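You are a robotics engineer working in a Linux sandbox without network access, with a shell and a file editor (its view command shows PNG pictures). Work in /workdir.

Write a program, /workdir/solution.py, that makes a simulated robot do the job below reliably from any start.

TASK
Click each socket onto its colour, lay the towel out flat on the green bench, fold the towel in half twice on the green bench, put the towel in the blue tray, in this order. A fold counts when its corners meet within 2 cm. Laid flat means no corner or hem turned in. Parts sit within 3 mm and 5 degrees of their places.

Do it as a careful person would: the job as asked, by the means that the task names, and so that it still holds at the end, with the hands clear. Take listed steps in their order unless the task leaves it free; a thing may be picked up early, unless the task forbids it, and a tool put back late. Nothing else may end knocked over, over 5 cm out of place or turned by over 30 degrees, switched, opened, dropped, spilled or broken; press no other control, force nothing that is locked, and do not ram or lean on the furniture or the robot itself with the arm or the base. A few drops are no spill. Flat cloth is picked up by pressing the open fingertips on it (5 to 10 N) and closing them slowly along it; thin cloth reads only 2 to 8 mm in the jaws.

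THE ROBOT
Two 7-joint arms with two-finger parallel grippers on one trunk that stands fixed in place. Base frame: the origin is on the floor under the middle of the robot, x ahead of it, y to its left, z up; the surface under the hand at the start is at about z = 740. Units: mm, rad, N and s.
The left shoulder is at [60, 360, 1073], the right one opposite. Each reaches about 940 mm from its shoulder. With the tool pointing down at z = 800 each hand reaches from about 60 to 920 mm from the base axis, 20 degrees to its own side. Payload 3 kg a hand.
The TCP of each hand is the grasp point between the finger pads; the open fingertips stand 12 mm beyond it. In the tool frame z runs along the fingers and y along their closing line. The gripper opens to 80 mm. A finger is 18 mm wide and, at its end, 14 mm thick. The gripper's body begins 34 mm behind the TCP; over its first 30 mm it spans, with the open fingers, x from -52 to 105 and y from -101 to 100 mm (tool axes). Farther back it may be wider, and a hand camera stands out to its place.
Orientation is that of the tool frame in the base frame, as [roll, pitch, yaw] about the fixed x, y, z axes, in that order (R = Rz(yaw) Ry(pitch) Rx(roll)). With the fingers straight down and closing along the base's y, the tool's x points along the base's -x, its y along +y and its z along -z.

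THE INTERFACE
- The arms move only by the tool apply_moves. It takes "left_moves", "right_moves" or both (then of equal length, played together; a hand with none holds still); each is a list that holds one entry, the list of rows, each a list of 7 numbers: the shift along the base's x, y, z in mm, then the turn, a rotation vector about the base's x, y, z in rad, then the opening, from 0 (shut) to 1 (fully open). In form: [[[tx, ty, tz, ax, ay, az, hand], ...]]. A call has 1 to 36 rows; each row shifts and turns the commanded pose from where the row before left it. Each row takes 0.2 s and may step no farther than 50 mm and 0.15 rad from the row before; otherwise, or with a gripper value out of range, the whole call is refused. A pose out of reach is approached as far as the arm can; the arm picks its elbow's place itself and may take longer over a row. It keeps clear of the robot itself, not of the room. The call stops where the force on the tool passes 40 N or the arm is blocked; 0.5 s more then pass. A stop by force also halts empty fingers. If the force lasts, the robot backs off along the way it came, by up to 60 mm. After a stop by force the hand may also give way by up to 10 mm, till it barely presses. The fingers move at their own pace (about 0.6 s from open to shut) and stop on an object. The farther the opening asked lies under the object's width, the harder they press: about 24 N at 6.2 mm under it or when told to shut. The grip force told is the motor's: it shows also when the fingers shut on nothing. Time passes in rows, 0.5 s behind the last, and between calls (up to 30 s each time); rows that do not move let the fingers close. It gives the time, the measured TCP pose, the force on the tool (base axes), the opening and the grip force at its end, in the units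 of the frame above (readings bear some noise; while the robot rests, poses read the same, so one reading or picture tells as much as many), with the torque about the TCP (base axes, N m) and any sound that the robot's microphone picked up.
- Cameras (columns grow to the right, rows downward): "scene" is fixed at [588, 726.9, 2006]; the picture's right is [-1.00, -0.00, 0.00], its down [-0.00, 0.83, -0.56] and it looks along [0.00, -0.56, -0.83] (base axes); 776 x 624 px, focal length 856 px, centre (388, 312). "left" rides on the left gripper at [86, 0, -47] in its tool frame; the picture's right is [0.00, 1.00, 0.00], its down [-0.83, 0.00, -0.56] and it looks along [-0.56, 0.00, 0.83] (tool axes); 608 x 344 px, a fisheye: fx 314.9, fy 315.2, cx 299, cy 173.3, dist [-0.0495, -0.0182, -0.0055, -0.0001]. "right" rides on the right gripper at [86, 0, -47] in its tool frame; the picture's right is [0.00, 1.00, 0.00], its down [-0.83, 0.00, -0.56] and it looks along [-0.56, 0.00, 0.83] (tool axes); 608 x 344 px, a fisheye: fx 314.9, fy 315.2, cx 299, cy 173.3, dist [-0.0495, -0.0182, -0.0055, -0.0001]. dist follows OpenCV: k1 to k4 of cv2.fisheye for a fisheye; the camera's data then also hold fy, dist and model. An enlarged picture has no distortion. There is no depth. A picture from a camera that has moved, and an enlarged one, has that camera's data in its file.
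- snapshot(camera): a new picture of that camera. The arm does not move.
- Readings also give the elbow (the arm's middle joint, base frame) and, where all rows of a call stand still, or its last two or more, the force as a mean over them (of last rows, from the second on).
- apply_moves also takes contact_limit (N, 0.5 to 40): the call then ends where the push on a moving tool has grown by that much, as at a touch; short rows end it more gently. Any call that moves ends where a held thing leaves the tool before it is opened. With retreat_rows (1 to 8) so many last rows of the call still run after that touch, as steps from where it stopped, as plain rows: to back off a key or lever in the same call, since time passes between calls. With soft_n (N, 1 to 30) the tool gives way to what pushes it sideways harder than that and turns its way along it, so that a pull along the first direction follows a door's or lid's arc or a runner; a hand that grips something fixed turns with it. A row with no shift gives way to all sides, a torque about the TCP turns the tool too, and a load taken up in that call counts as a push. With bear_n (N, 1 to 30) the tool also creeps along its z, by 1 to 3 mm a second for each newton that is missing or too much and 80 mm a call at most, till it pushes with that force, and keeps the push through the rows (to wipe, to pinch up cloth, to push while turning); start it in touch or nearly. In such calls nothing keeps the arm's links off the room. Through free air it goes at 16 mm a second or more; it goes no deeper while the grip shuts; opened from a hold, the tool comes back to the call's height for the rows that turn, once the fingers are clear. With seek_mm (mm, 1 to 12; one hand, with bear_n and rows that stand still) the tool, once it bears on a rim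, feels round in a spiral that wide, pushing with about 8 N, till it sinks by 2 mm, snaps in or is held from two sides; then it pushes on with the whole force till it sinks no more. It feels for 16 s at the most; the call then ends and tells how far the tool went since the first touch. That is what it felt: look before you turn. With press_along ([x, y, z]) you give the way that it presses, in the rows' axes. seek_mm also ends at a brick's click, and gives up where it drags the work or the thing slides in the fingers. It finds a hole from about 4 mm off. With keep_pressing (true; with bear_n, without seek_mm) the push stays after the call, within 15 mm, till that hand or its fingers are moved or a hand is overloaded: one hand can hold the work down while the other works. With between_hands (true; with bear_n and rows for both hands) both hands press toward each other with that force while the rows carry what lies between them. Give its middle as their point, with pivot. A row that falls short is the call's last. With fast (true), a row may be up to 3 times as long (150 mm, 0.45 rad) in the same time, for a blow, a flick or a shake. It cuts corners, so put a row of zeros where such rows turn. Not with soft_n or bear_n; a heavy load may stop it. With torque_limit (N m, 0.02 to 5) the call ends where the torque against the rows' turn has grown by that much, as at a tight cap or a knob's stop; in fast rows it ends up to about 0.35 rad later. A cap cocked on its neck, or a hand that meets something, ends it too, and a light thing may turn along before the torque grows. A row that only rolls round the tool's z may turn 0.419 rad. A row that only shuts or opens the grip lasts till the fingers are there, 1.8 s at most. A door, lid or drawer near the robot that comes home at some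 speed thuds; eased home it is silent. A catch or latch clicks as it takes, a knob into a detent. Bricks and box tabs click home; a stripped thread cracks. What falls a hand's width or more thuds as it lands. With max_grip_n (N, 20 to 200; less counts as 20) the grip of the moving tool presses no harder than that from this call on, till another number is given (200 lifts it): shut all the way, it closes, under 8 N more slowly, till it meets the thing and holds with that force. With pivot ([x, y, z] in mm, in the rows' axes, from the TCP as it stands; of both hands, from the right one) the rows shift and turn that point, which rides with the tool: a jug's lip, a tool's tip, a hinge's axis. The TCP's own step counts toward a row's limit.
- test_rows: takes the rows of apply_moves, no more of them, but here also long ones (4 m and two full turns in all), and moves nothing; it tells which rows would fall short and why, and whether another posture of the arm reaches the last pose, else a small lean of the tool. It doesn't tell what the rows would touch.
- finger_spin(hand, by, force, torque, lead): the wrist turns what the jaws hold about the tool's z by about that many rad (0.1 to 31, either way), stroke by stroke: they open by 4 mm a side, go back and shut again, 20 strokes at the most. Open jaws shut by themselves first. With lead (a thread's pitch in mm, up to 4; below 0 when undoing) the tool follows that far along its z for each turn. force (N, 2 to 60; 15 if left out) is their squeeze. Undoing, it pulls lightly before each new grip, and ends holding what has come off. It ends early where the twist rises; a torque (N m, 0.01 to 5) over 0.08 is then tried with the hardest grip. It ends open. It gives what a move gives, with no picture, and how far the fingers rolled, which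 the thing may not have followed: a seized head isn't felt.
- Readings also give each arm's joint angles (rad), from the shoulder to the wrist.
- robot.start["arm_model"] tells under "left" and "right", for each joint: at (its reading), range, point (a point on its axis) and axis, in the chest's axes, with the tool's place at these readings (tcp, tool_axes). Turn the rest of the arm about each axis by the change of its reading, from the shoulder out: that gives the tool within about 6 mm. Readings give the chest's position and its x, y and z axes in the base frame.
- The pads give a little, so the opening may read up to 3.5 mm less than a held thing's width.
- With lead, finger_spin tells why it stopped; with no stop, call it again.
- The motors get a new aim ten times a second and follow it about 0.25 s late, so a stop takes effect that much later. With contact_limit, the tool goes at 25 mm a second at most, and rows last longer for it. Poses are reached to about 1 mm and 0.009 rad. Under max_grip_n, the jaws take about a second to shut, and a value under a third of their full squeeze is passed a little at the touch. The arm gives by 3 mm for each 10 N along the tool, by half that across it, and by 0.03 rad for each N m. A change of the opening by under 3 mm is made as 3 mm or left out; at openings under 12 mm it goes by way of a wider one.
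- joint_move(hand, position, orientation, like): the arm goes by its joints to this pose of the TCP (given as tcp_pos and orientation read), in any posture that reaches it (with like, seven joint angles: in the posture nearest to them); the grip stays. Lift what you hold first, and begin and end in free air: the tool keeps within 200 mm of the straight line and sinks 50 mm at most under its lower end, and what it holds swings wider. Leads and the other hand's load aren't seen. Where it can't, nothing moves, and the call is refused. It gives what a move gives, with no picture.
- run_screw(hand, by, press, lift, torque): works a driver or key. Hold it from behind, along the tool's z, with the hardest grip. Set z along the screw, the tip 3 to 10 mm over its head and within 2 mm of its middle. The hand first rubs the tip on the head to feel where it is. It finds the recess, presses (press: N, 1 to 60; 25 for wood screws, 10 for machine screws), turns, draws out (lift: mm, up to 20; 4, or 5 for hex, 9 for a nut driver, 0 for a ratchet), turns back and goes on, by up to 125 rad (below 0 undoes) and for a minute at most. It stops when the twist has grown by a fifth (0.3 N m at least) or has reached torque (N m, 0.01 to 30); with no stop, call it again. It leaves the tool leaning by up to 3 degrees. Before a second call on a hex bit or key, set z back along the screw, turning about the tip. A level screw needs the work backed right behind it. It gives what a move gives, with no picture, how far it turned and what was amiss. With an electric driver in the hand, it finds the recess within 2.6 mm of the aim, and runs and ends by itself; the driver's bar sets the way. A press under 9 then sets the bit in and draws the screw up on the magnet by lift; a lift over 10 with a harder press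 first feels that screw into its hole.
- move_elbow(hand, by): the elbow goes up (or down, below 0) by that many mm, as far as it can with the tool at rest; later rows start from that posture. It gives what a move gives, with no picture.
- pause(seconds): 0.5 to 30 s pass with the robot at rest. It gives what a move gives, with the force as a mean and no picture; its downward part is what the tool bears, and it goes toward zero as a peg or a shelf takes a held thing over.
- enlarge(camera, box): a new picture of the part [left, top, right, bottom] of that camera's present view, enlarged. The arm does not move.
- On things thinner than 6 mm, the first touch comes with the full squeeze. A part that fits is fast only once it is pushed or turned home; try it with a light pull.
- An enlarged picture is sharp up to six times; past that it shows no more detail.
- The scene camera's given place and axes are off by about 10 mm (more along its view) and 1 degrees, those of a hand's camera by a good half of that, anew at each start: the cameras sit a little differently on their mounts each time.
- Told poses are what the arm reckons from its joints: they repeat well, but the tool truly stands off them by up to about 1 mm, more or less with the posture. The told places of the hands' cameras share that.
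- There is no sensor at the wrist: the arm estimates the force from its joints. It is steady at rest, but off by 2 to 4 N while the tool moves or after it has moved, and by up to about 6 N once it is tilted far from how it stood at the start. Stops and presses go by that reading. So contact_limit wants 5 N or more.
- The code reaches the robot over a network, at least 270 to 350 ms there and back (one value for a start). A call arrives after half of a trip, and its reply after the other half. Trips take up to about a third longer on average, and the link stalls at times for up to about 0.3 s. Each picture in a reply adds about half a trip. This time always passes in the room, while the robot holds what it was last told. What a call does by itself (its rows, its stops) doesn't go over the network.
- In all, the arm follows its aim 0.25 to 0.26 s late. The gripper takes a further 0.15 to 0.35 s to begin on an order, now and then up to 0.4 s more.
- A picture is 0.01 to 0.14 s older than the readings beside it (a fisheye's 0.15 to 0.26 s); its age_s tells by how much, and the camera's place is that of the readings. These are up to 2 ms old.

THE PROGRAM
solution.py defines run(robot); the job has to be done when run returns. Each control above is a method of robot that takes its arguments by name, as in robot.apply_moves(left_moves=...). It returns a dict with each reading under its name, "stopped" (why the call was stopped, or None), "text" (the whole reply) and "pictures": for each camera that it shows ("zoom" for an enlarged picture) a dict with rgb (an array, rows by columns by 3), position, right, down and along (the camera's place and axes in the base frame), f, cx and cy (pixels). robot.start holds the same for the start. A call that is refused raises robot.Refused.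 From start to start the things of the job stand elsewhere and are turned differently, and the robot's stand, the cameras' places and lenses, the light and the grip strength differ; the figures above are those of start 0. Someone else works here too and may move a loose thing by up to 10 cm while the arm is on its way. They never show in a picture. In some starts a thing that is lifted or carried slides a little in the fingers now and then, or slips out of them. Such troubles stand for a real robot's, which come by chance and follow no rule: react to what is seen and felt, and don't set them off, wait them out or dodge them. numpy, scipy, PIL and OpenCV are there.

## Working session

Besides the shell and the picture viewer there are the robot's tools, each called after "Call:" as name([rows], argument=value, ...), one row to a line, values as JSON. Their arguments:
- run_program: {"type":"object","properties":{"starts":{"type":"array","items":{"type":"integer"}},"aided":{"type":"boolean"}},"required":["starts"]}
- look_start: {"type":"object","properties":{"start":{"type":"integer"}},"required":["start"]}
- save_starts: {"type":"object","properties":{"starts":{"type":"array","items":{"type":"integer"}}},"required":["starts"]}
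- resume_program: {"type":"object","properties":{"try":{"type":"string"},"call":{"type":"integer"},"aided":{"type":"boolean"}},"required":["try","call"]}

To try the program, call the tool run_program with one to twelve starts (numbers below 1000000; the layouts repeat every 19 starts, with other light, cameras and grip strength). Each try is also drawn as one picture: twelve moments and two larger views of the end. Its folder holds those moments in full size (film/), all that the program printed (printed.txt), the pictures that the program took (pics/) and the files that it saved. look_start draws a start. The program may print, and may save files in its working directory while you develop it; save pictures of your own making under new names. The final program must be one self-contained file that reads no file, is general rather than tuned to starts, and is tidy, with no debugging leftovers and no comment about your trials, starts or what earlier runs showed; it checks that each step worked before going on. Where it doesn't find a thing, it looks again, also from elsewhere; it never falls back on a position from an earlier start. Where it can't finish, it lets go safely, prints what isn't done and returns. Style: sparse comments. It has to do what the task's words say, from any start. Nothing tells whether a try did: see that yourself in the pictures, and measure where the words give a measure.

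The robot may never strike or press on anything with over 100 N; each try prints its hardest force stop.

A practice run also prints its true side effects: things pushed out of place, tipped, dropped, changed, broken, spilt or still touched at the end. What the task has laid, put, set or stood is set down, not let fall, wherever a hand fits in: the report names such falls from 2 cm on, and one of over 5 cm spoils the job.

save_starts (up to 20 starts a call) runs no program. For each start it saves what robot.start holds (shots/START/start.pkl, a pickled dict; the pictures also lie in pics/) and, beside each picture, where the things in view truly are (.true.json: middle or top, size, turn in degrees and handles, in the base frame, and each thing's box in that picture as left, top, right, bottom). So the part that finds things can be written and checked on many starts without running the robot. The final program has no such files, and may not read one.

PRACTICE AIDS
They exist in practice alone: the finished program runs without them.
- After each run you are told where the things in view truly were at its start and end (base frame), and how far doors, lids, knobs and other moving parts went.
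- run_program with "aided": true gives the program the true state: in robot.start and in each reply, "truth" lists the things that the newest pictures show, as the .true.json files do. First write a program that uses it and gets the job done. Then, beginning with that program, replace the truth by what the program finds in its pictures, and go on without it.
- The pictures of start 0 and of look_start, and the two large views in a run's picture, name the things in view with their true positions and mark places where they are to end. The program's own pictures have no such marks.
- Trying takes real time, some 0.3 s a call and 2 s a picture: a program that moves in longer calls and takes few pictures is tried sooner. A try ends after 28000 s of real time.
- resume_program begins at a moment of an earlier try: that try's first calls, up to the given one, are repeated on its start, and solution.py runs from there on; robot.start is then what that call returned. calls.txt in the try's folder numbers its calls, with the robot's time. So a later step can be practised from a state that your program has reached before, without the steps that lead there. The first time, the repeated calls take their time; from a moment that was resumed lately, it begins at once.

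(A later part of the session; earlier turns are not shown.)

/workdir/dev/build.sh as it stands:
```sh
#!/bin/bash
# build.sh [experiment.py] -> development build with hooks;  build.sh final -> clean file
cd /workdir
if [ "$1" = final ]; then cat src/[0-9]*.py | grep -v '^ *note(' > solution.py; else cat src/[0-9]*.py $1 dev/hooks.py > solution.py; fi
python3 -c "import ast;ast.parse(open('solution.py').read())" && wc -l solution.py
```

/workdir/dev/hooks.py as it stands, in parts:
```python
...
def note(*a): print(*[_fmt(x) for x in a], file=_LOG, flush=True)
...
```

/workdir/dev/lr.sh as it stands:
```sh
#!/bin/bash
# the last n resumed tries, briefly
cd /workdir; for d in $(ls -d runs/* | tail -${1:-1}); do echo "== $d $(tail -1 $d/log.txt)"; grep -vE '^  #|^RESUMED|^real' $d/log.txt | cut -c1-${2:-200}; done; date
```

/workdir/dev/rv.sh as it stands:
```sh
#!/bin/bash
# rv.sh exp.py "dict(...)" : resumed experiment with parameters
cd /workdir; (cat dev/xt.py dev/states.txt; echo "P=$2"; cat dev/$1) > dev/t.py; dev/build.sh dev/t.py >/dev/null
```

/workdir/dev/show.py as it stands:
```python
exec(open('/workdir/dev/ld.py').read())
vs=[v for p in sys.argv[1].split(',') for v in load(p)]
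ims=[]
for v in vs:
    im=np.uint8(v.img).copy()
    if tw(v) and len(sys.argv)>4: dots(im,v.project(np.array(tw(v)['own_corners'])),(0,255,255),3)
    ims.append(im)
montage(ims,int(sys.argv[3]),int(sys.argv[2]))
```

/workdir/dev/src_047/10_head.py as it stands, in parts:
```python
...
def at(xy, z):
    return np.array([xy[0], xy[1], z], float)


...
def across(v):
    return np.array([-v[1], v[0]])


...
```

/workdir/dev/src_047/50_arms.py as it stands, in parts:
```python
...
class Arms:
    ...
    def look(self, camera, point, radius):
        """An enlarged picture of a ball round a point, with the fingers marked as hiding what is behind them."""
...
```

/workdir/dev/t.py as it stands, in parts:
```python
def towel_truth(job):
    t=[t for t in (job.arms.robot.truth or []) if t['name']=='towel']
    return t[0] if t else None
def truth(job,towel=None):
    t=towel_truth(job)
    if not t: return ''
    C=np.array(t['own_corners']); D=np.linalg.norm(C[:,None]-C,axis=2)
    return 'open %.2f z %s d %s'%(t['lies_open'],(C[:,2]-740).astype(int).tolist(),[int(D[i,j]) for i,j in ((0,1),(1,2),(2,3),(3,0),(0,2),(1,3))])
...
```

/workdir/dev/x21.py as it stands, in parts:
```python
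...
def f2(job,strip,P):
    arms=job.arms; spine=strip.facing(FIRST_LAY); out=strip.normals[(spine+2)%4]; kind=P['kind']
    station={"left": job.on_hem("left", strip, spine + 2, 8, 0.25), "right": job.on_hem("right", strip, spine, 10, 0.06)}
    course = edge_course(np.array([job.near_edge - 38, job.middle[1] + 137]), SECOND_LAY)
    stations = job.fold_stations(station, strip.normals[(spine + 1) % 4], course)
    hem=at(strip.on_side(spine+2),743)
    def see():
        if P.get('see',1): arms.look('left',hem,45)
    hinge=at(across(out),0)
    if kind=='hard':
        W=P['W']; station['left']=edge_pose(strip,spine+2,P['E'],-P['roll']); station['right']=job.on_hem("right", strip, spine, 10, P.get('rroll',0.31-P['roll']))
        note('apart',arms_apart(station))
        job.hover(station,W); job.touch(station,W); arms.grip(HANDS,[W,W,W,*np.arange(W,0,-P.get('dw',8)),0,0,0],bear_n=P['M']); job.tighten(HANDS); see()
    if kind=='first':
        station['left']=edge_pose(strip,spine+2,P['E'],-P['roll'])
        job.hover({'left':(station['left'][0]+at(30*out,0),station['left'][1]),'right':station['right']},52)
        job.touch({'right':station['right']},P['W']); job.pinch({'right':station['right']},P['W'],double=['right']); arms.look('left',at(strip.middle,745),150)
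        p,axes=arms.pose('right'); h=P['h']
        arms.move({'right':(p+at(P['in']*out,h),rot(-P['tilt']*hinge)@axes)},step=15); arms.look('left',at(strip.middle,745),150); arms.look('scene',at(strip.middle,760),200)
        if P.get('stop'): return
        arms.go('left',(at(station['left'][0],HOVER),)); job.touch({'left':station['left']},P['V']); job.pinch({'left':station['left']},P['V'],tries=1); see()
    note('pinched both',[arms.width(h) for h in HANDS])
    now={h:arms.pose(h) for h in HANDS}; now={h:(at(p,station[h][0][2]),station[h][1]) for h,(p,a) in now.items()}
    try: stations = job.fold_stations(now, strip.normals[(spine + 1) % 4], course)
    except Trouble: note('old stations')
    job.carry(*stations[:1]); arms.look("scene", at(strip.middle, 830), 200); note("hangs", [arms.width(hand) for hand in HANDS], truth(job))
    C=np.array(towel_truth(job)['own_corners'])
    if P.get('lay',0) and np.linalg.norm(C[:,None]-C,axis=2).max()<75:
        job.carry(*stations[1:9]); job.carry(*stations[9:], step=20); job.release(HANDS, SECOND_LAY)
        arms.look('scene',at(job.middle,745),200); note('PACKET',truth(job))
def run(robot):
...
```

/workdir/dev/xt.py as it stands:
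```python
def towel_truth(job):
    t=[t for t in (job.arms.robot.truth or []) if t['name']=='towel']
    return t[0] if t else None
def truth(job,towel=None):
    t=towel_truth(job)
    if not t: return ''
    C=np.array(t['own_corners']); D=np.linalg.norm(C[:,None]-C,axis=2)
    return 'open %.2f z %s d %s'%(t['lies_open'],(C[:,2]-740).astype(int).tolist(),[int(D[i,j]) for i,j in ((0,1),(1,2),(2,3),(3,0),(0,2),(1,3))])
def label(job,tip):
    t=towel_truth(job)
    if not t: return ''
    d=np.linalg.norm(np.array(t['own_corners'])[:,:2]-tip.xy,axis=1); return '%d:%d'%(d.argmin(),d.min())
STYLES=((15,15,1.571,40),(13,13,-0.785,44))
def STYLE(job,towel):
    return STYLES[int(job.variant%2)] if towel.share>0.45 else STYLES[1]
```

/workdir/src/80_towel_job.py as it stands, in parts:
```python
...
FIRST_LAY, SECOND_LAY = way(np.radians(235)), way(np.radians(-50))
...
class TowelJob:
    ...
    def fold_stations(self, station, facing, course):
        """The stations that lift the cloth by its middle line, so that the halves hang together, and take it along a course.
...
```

View /workdir/dev/v.png

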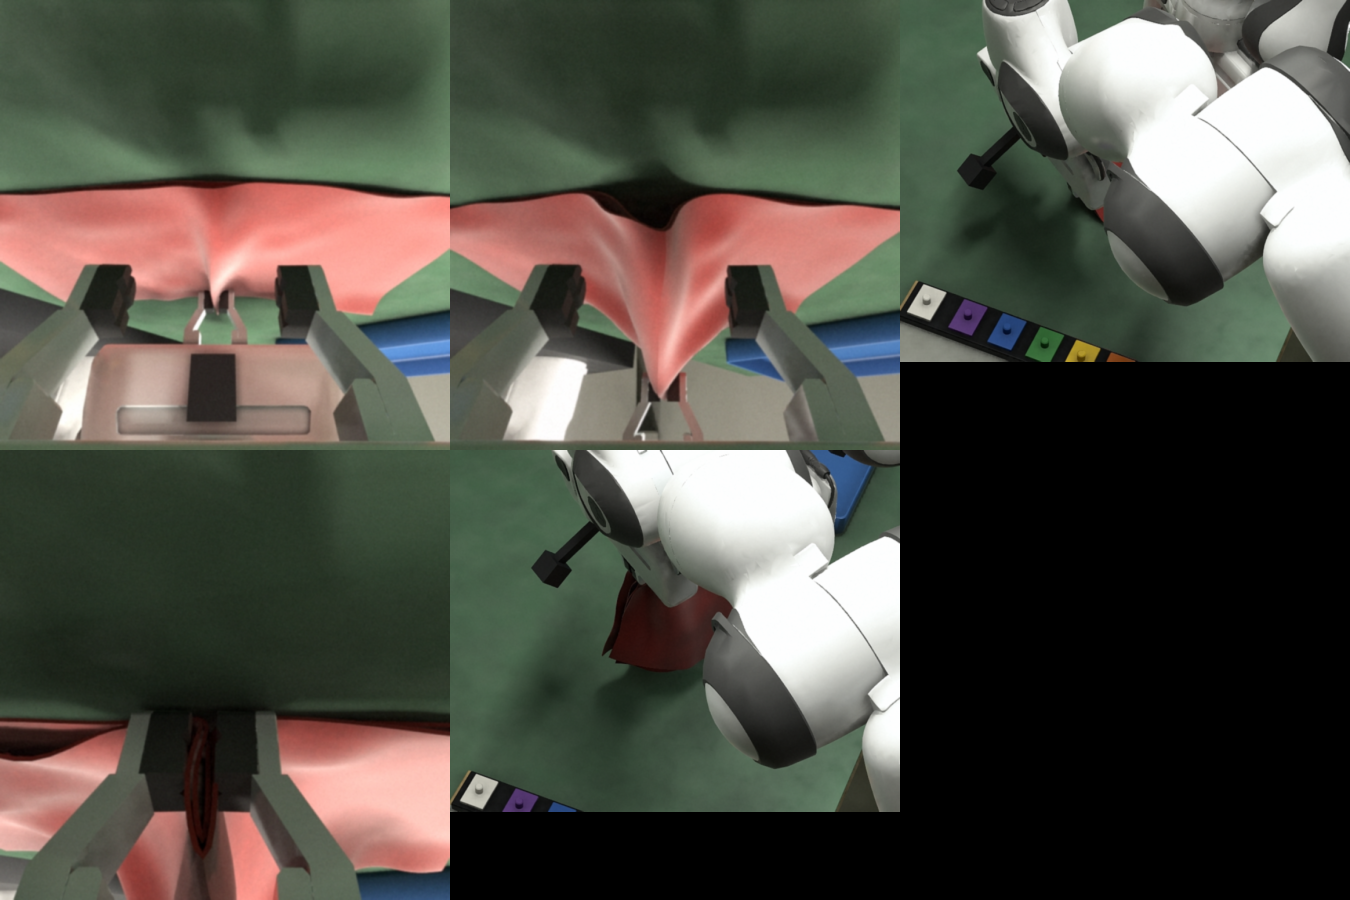

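```bash
cd /workdir; python3 - <<'E'
s=open('/workdir/dev/x21.py').read()
s=s.replace("try: stations = job.fold_stations(now,","try: stations = job.fold_stations(station,").replace("; arms.look('scene',at(strip.middle,760),200)\n","\n").replace(",double=['right']); arms.look('left',at(strip.middle,745),150)",",double=['right'])")
s=s.replace("""arms.look('scene',at(job.middle,745),200); note('PACKET',truth(job))""","""arms.look('scene',at(job.middle,745),200); note('PACKET',truth(job)); C=np.array(towel_truth(job)['own_corners'])[:,:2]; C-=C.mean(0); note('u',C@-SECOND_LAY,'v',C@across(SECOND_LAY))""")
open('/workdir/dev/x21.py','w').write(s)
E
dev/rv.sh x21.py "{'kind':'first','E':7,'roll':0.2,'W':52,'V':52,'h':45,'in':8,'tilt':0.0,'lay':1}"
```

```text
(no output)
```

Call:
resume_program(try="050_start408", call=127, aided=true)

```text
start 408: the program ran to its end; ended at 353 s after 22 calls; force stops 0; side effects: towel tray was pushed out of place; picture: runs/053_start408/film.png
truly, at the start (base frame, mm): socket rail middle [515.0, 162.0, 763.0], turned -90.0 degrees; banded socket middle [601.0, 255.0, 768.0], turned -66.0 degrees; banded socket middle [554.0, 277.0, 768.0], turned -36.0 degrees; banded socket middle [400.0, 320.0, 756.0], turned -65.0 degrees; banded socket middle [564.0, 229.0, 768.0], turned 78.0 degrees; banded socket middle [351.0, 224.0, 768.0], turned -71.0 degrees; banded socket middle [345.0, 343.0, 752.0], turned 11.0 degrees; banded socket middle [349.0, 269.0, 768.0], turned -40.0 degrees; banded socket middle [439.0, 229.0, 768.0], turned 147.0 degrees; towel middle [526.0, -78.0, 761.0], its own corners [[551.0, -105.0, 741.0], [603.0, -1.0, 745.0], [491.0, -9.0, 741.0], [490.0, -201.0, 741.0]], 22%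 lying open; green bench top [720.0, -110.0, 740.0], turned -90.0 degrees; towel tray top [498.0, -428.0, 744.0], turned -95.0 degrees; socket board middle [515.0, 220.0, 746.0], turned -90.0 degrees; blue tray middle [498.0, -428.0, 755.0], turned -95.0 degrees
truly, at the end (base frame, mm): socket rail middle [515.0, 162.0, 763.0], turned -90.0 degrees; banded socket middle [601.0, 255.0, 768.0], turned -66.0 degrees; banded socket middle [554.0, 277.0, 768.0], turned -36.0 degrees; banded socket middle [400.0, 320.0, 756.0], turned -65.0 degrees; banded socket middle [564.0, 229.0, 768.0], turned 78.0 degrees; banded socket middle [351.0, 224.0, 768.0], turned -71.0 degrees; banded socket middle [345.0, 343.0, 752.0], turned 11.0 degrees; banded socket middle [349.0, 269.0, 768.0], turned -40.0 degrees; banded socket middle [439.0, 229.0, 768.0], turned 147.0 degrees; towel middle [534.0, -102.0, 744.0], its own corners [[548.0, 19.0, 741.0], [561.0, 18.0, 742.0], [541.0, 24.0, 748.0], [541.0, 23.0, 741.0]], 27% lying open; green bench top [720.0, -110.0, 740.0], turned -90.0 degrees; towel tray top [560.0, -519.0, 744.0], turned -90.0 degrees; blue tray middle [560.0, -519.0, 755.0], turned -90.0 degrees; socket board middle [515.0, 220.0, 746.0], turned -90.0 degrees
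```

```bash
cd /workdir; dev/lr.sh; python3 dev/show.py '053_start408/v00[124]*' 400 3
```

```text
== runs/053_start408 real time 118.07
VARIANT {'kind': 'first', 'E': 7, 'roll': 0.2, 'W': 52, 'V': 52, 'h': 45, 'in': 8, 'tilt': 0.0, 'lay': 1}
pinched (6.30)
pinched (6.30)
pinched both (6.30 6.30)
hangs (6.30 6.30) open 0.06 z [23, 40, 18, 22] d [47, 27, 32, 3, 32, 48]
PACKET open 0.27 z [1, 2, 8, 1] d [13, 21, 7, 8, 11, 20]
u [-1.7,-10.8,6.6,5.9] v [-1.1,8.2,-3.2,-3.9]
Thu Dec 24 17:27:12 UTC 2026
```

View /workdir/dev/v.png

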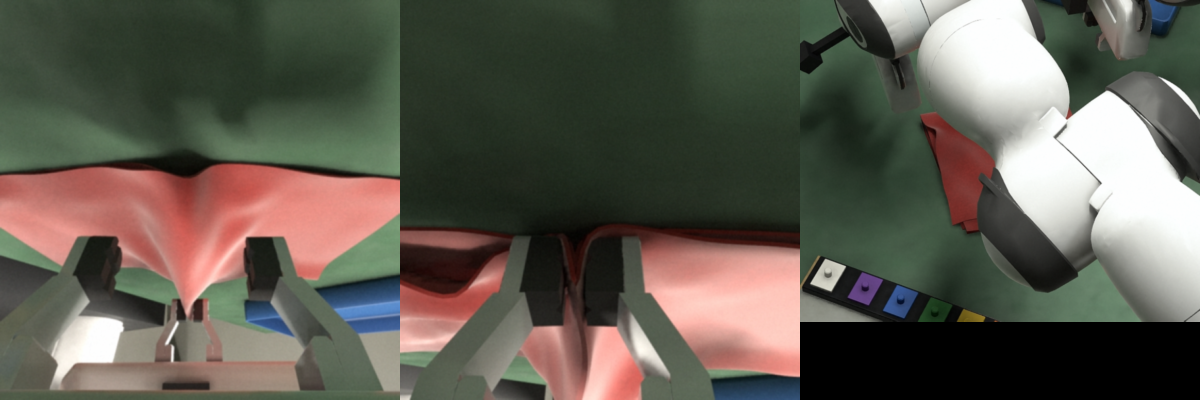

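```bash
cd /workdir; python3 dev/pk.py '050_*' all | awk '{ if ($0 ~ /max [0-9][0-9]? /) print }' | cut -c1-170;  python3 dev/pk.py '04[27]_*' | awk '{ if ($0 ~ /max [12]?[0-9] /) print }' | cut -c1-170; for s in 405 417; do grep -E 'v[0-9]+_(scoop|overlook)' -o runs/050_start$s/log.txt | tr '\n' ' '; done
```

```text
400 52 (3.20 2.30) (6.50) u [ 1  4  1 -6] v [ 4  3 -6 -1] z [11  9  3  1] max 13 pairs 13 [199 179 180 183] [ 7 12  4  6]
402 52 (3.40 4.20) u [  2   5   3 -10] v [ 0 -1 -4  5] z [4 3 2 1] max 16 pairs 16 [193 169 179 184] [6 5 5 5]
405 76 (5.10 5.50) u [ 0  4  3 -7] v [ 3 -2 -2  1] z [5 4 1 1] max 11 pairs 10 [191 185 189 186] [4 5 6 7]
      tray u [-8  2  4  2] v [-9  0  2  7] z [12 12  7  5] max 18 pairs 18 [201 151 172 189] [ 4 15  8  7]
414 65 (2.50 3.60) u [ -2   6   6 -10] v [ 3 -3 -6  6] z [5 5 2 1] max 19 pairs 19 [191 183 183 182] [ 9  8  6 13]
417 72 (3.80 4.00) u [-10   7   6  -3] v [ 4 -3 -4  3] z [4 5 4 1] max 17 pairs 17 [187 185 188 184] [8 8 4 8]
      tray u [-19   5   8   6] v [ 5 -2 -5  2] z [ 7 10 10  5] max 28 pairs 25 [192 186 180 187] [4 3 1 3]
14 54 (4.30 4.10) u [  1  10   4 -15] v [ 3 -1 -5  4] z [23  6  1  1] max 26 pairs 26 [188 184 191 189] [ 5 12  3  5]
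      tray u [-9  7  6 -4] v [-2  0 -2  5] z [25 12  6  5] max 24 pairs 21 [188 184 182 197] [10  4  4  4]
18 50 (6.40 6.10) u [  3   6   1 -10] v [ 3  0 -5  3] z [6 4 3 1] max 15 pairs 13 [192 182 189 183] [5 3 3 2]
      tray u [-10   7   6  -3] v [ 6 -4 -5  3] z [10 11  7  6] max 20 pairs 20 [184 180 186 197] [9 7 6 6]
2 47 (3.30 3.90) u [  7   2   2 -12] v [-2  0 -2  3] z [17  3  1  1] max 25 pairs 25 [191 188 191 188] [7 4 4 6]
      tray u [ 1  1  2 -4] v [-14   3   3   7] z [20  7  5  5] max 26 pairs 26 [189 181 186 184] [6 3 1 6]
3 58 (4.40 5.70) u [  7   4   5 -16] v [ 0  0 -3  3] z [8 2 1 1] max 25 pairs 25 [190 186 191 189] [6 3 6 5]
      tray u [ 2  0  3 -5] v [-3 -1  0  4] z [11  7  5  5] max 11 pairs 11 [192 181 181 180] [6 5 1 5]
7 66 (4.90 4.20) u [ 9 -6  6 -9] v [  4 -15   2   8] z [4 4 1 1] max 23 pairs 23 [189 183 189 187] [5 4 3 4]
      tray u [-1 -9  7  3] v [  4 -15   3   8] z [13  8  8  5] max 27 pairs 24 [193 183 184 191] [11  4  5  7]
8 66 (4.20 3.60) u [  7   9   2 -17] v [ 0  0 -4  4] z [10  8  2  9] max 26 pairs 24 [189 185 189 186] [6 4 3 4]
      tray u [-7  9  5 -6] v [ 3 -3 -4  4] z [16 14  9 12] max 17 pairs 17 [191 184 182 199] [11  4  3  4]
380 230 (5.40 3.70) u [ 2  2  1 -6] v [-1 -1 -2  4] z [17  6  1  1] max 18 pairs 18 [191 187 189 183] [6 3 4 4]
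      tray u [-5  4  3 -2] v [-4 -1 -1  5] z [20 10  6  5] max 17 pairs 17 [193 185 181 195] [8 4 1 2]
382 244 (4.70 3.60) u [-4  5  4 -5] v [-1 -2 -1  3] z [14  3  1  1] max 15 pairs 13 [189 184 189 181] [4 4 4 6]
385 106 (4.30 4.00) u [ 2  4  2 -8] v [ 2 -3 -2  3] z [8 2 1 1] max 13 pairs 12 [191 186 189 180] [4 3 6 3]
387 175 (4.50 4.00) u [  2   5   4 -11] v [ 0 -2  0  3] z [9 9 1 1] max 18 pairs 15 [191 180 190 182] [5 4 4 4]
      tray u [-13  -2  13   3] v [ 5  3 -6 -2] z [10 13  5  5] max 27 pairs 18 [187 176 189 196] [ 2  2  3 16]
388 139 (6.00 4.10) u [ 1  6  1 -8] v [ 0 -2 -2  5] z [10  5  3  1] max 15 pairs 14 [192 185 187 183] [6 4 5 3]
      tray u [-6  5  3 -2] v [ 2 -2 -2  3] z [12  9  8  5] max 11 pairs 11 [191 187 180 193] [7 4 3 3]
390 340 (4.10 3.90) u [  2   6   2 -10] v [ 1 -2 -3  4] z [14  8  4  5] max 17 pairs 15 [191 180 185 179] [8 5 4 2]
      tray u [-12   3   6   3] v [  7 -11   0   5] z [23 29 13 14] max 23 pairs 23 [185 184 176 195] [5 4 7 4]
393 201 (4.10 3.50) u [ 0  1  3 -4] v [ 4 -2  0 -1] z [5 4 3 1] max 7 pairs 7 [189 183 188 183] [3 5 4 6]
v021_overlook v022_overlook v077_overlook v079_scoop v079_scoop v080_overlook v081_overlook v021_overlook v022_overlook v073_overlook v075_scoop v075_scoop v076_overlook v077_overlook v078_overlook v079_overlook 
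```

```bash
cd /workdir; ls; ls src dev; wc -l src/*; cat dev/build.sh; cat dev/hooks.py
```

```text
dev
pics
runs
shots
solution.py
src
start0
dev:
ap.py
base.py
brief.sh
build.sh
cal.pkl
corn.py
curl.npy
curl.py
dry.py
f2.py
hooks.py
last.sh
layouts.py
lays.py
ld.py
lg.sh
lr.sh
m0.png
m1.png
m2.png
m3.png
m4.png
mix.py
mock.py
mont.py
old_80.py
pics.py
pk.py
q.py
q2.py
red.py
res.sh
rv.sh
show.py
socks.pkl
src_042
src_047
state.py
states.txt
stub.py
sum.sh
surveys.pkl
sv.py
t.py
tab.py
tb.sh
tf.sh
v.png
x1.py
x10.py
x11.py
x12.py
x13.py
x14.py
x15.py
x16.py
x17.py
x18.py
x2.py
x20.py
x21.py
x22.py
x23.py
x3.py
x4.py
x5.py
x6.py
x7.py
x8.py
x9.py
x_core.py
xc.py
xp.py
xr.py
xt.py

src:
10_head.py
20_view.py
30_rail.py
40_sockets.py
50_arms.py
60_socket_job.py
70_cloth.py
75_tray.py
80_towel_job.py
90_run.py
   89 src/10_head.py
  168 src/20_view.py
  157 src/30_rail.py
  138 src/40_sockets.py
  206 src/50_arms.py
  431 src/60_socket_job.py
  126 src/70_cloth.py
   88 src/75_tray.py
  563 src/80_towel_job.py
   19 src/90_run.py
 1985 total
#!/bin/bash
# build.sh [experiment.py] -> development build with hooks;  build.sh final -> clean file
cd /workdir
if [ "$1" = final ]; then cat src/[0-9]*.py | grep -v '^ *note(' > solution.py; else cat src/[0-9]*.py $1 dev/hooks.py > solution.py; fi
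python3 -c "import ast;ast.parse(open('solution.py').read())" && wc -l solution.py


# ======== development hooks
import pickle as _pk, time as _time, traceback as _tb
_LOG = open('log.txt', 'w'); _N = [0, 0]; _T0 = _time.time()
def _fmt(x):
    if isinstance(x, np.ndarray): return str(np.round(x.astype(float), 2 if np.abs(x).max(initial=0) < 4 else 1).tolist()).replace(' ', '')
    if isinstance(x, (float, np.floating)): return '%.2f' % x
    if isinstance(x, (list, tuple)): return '(' + ' '.join(_fmt(y) for y in x) + ')'
    return str(x)
def note(*a): print(*[_fmt(x) for x in a], file=_LOG, flush=True)
class _Spy:
    def __init__(s, r): s._r = r; s.start = r.start; s.Refused = r.Refused; s.truth = r.start.get('truth'); s.pic = None
    def __getattr__(s, name):
        def call(**kw):
            out = getattr(s._r, name)(**kw); _N[0] += 1
            if out.get('clock',0)>globals().get('HARD_CAP',1e9): raise KeyboardInterrupt('HARD CAP')
            if out.get('truth'): s.truth = out['truth']
            if name == 'enlarge': s.pic = out['pictures']['zoom']
            elif name == 'test_rows': note('  #%d test' % _N[0], out['text'][:260].replace('\n', ' '))
            else:
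                hs = [h for h in HANDS if h + '_moves' in kw or kw.get('hand') == h] or HANDS
                note('  #%d t=%.0f' % (_N[0], out['clock']), name if name != 'apply_moves' else len(kw[hs[0] + '_moves'][0]), {k: v for k, v in kw.items() if 'moves' not in k} or '',
                     *[(h[0], np.array(out[h + '_tcp_pos']), np.round(out[h + '_wrist_force']).astype(int).tolist(), out[h + '_gripper_width'], round(out[h + '_grip_force'])) for h in hs],
                     (out['stopped'] or '')[:150], out.get('heard', '') or '',
                     *['| ' + l[:300] for l in out['text'].split('\n') if l.strip() and not l.startswith(('clock', 'left_', 'right_', 'chest', 'left joints', 'right joints', 'stopped', 'heard', 'truth'))][:3])
            return out
        return call
_look = Arms.look
def _look2(self, camera, point, radius):
    import sys
    v = _look(self, camera, point, radius); _N[1] += 1; v.name = 'v%03d_%s' % (_N[1], sys._getframe(1).f_code.co_name.strip('<>'))
    pic = dict(self.robot.pic); pic['rgb'] = cv2.imencode('.png', pic['rgb'])[1]
    _pk.dump(dict(pic=pic, camera=camera, mount=self.mounts[camera].copy(), free=np.packbits(v.free > 0.5), truth=self.robot.truth,
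                  now={k: x for k, x in self.now.items() if k not in ('pictures', 'arm_model')}), open(v.name + '.pkl', 'wb'))
    note('  #%d %s %s' % (_N[0], v.name, camera))
    return v
Arms.look = _look2
_run = run
def run(robot):
    try: _run(_Spy(robot))
    except KeyboardInterrupt: note('HARD CAP')
    except Exception: note(_tb.format_exc()); print(_tb.format_exc()[-400:])
    note('real time', _time.time() - _T0)
```

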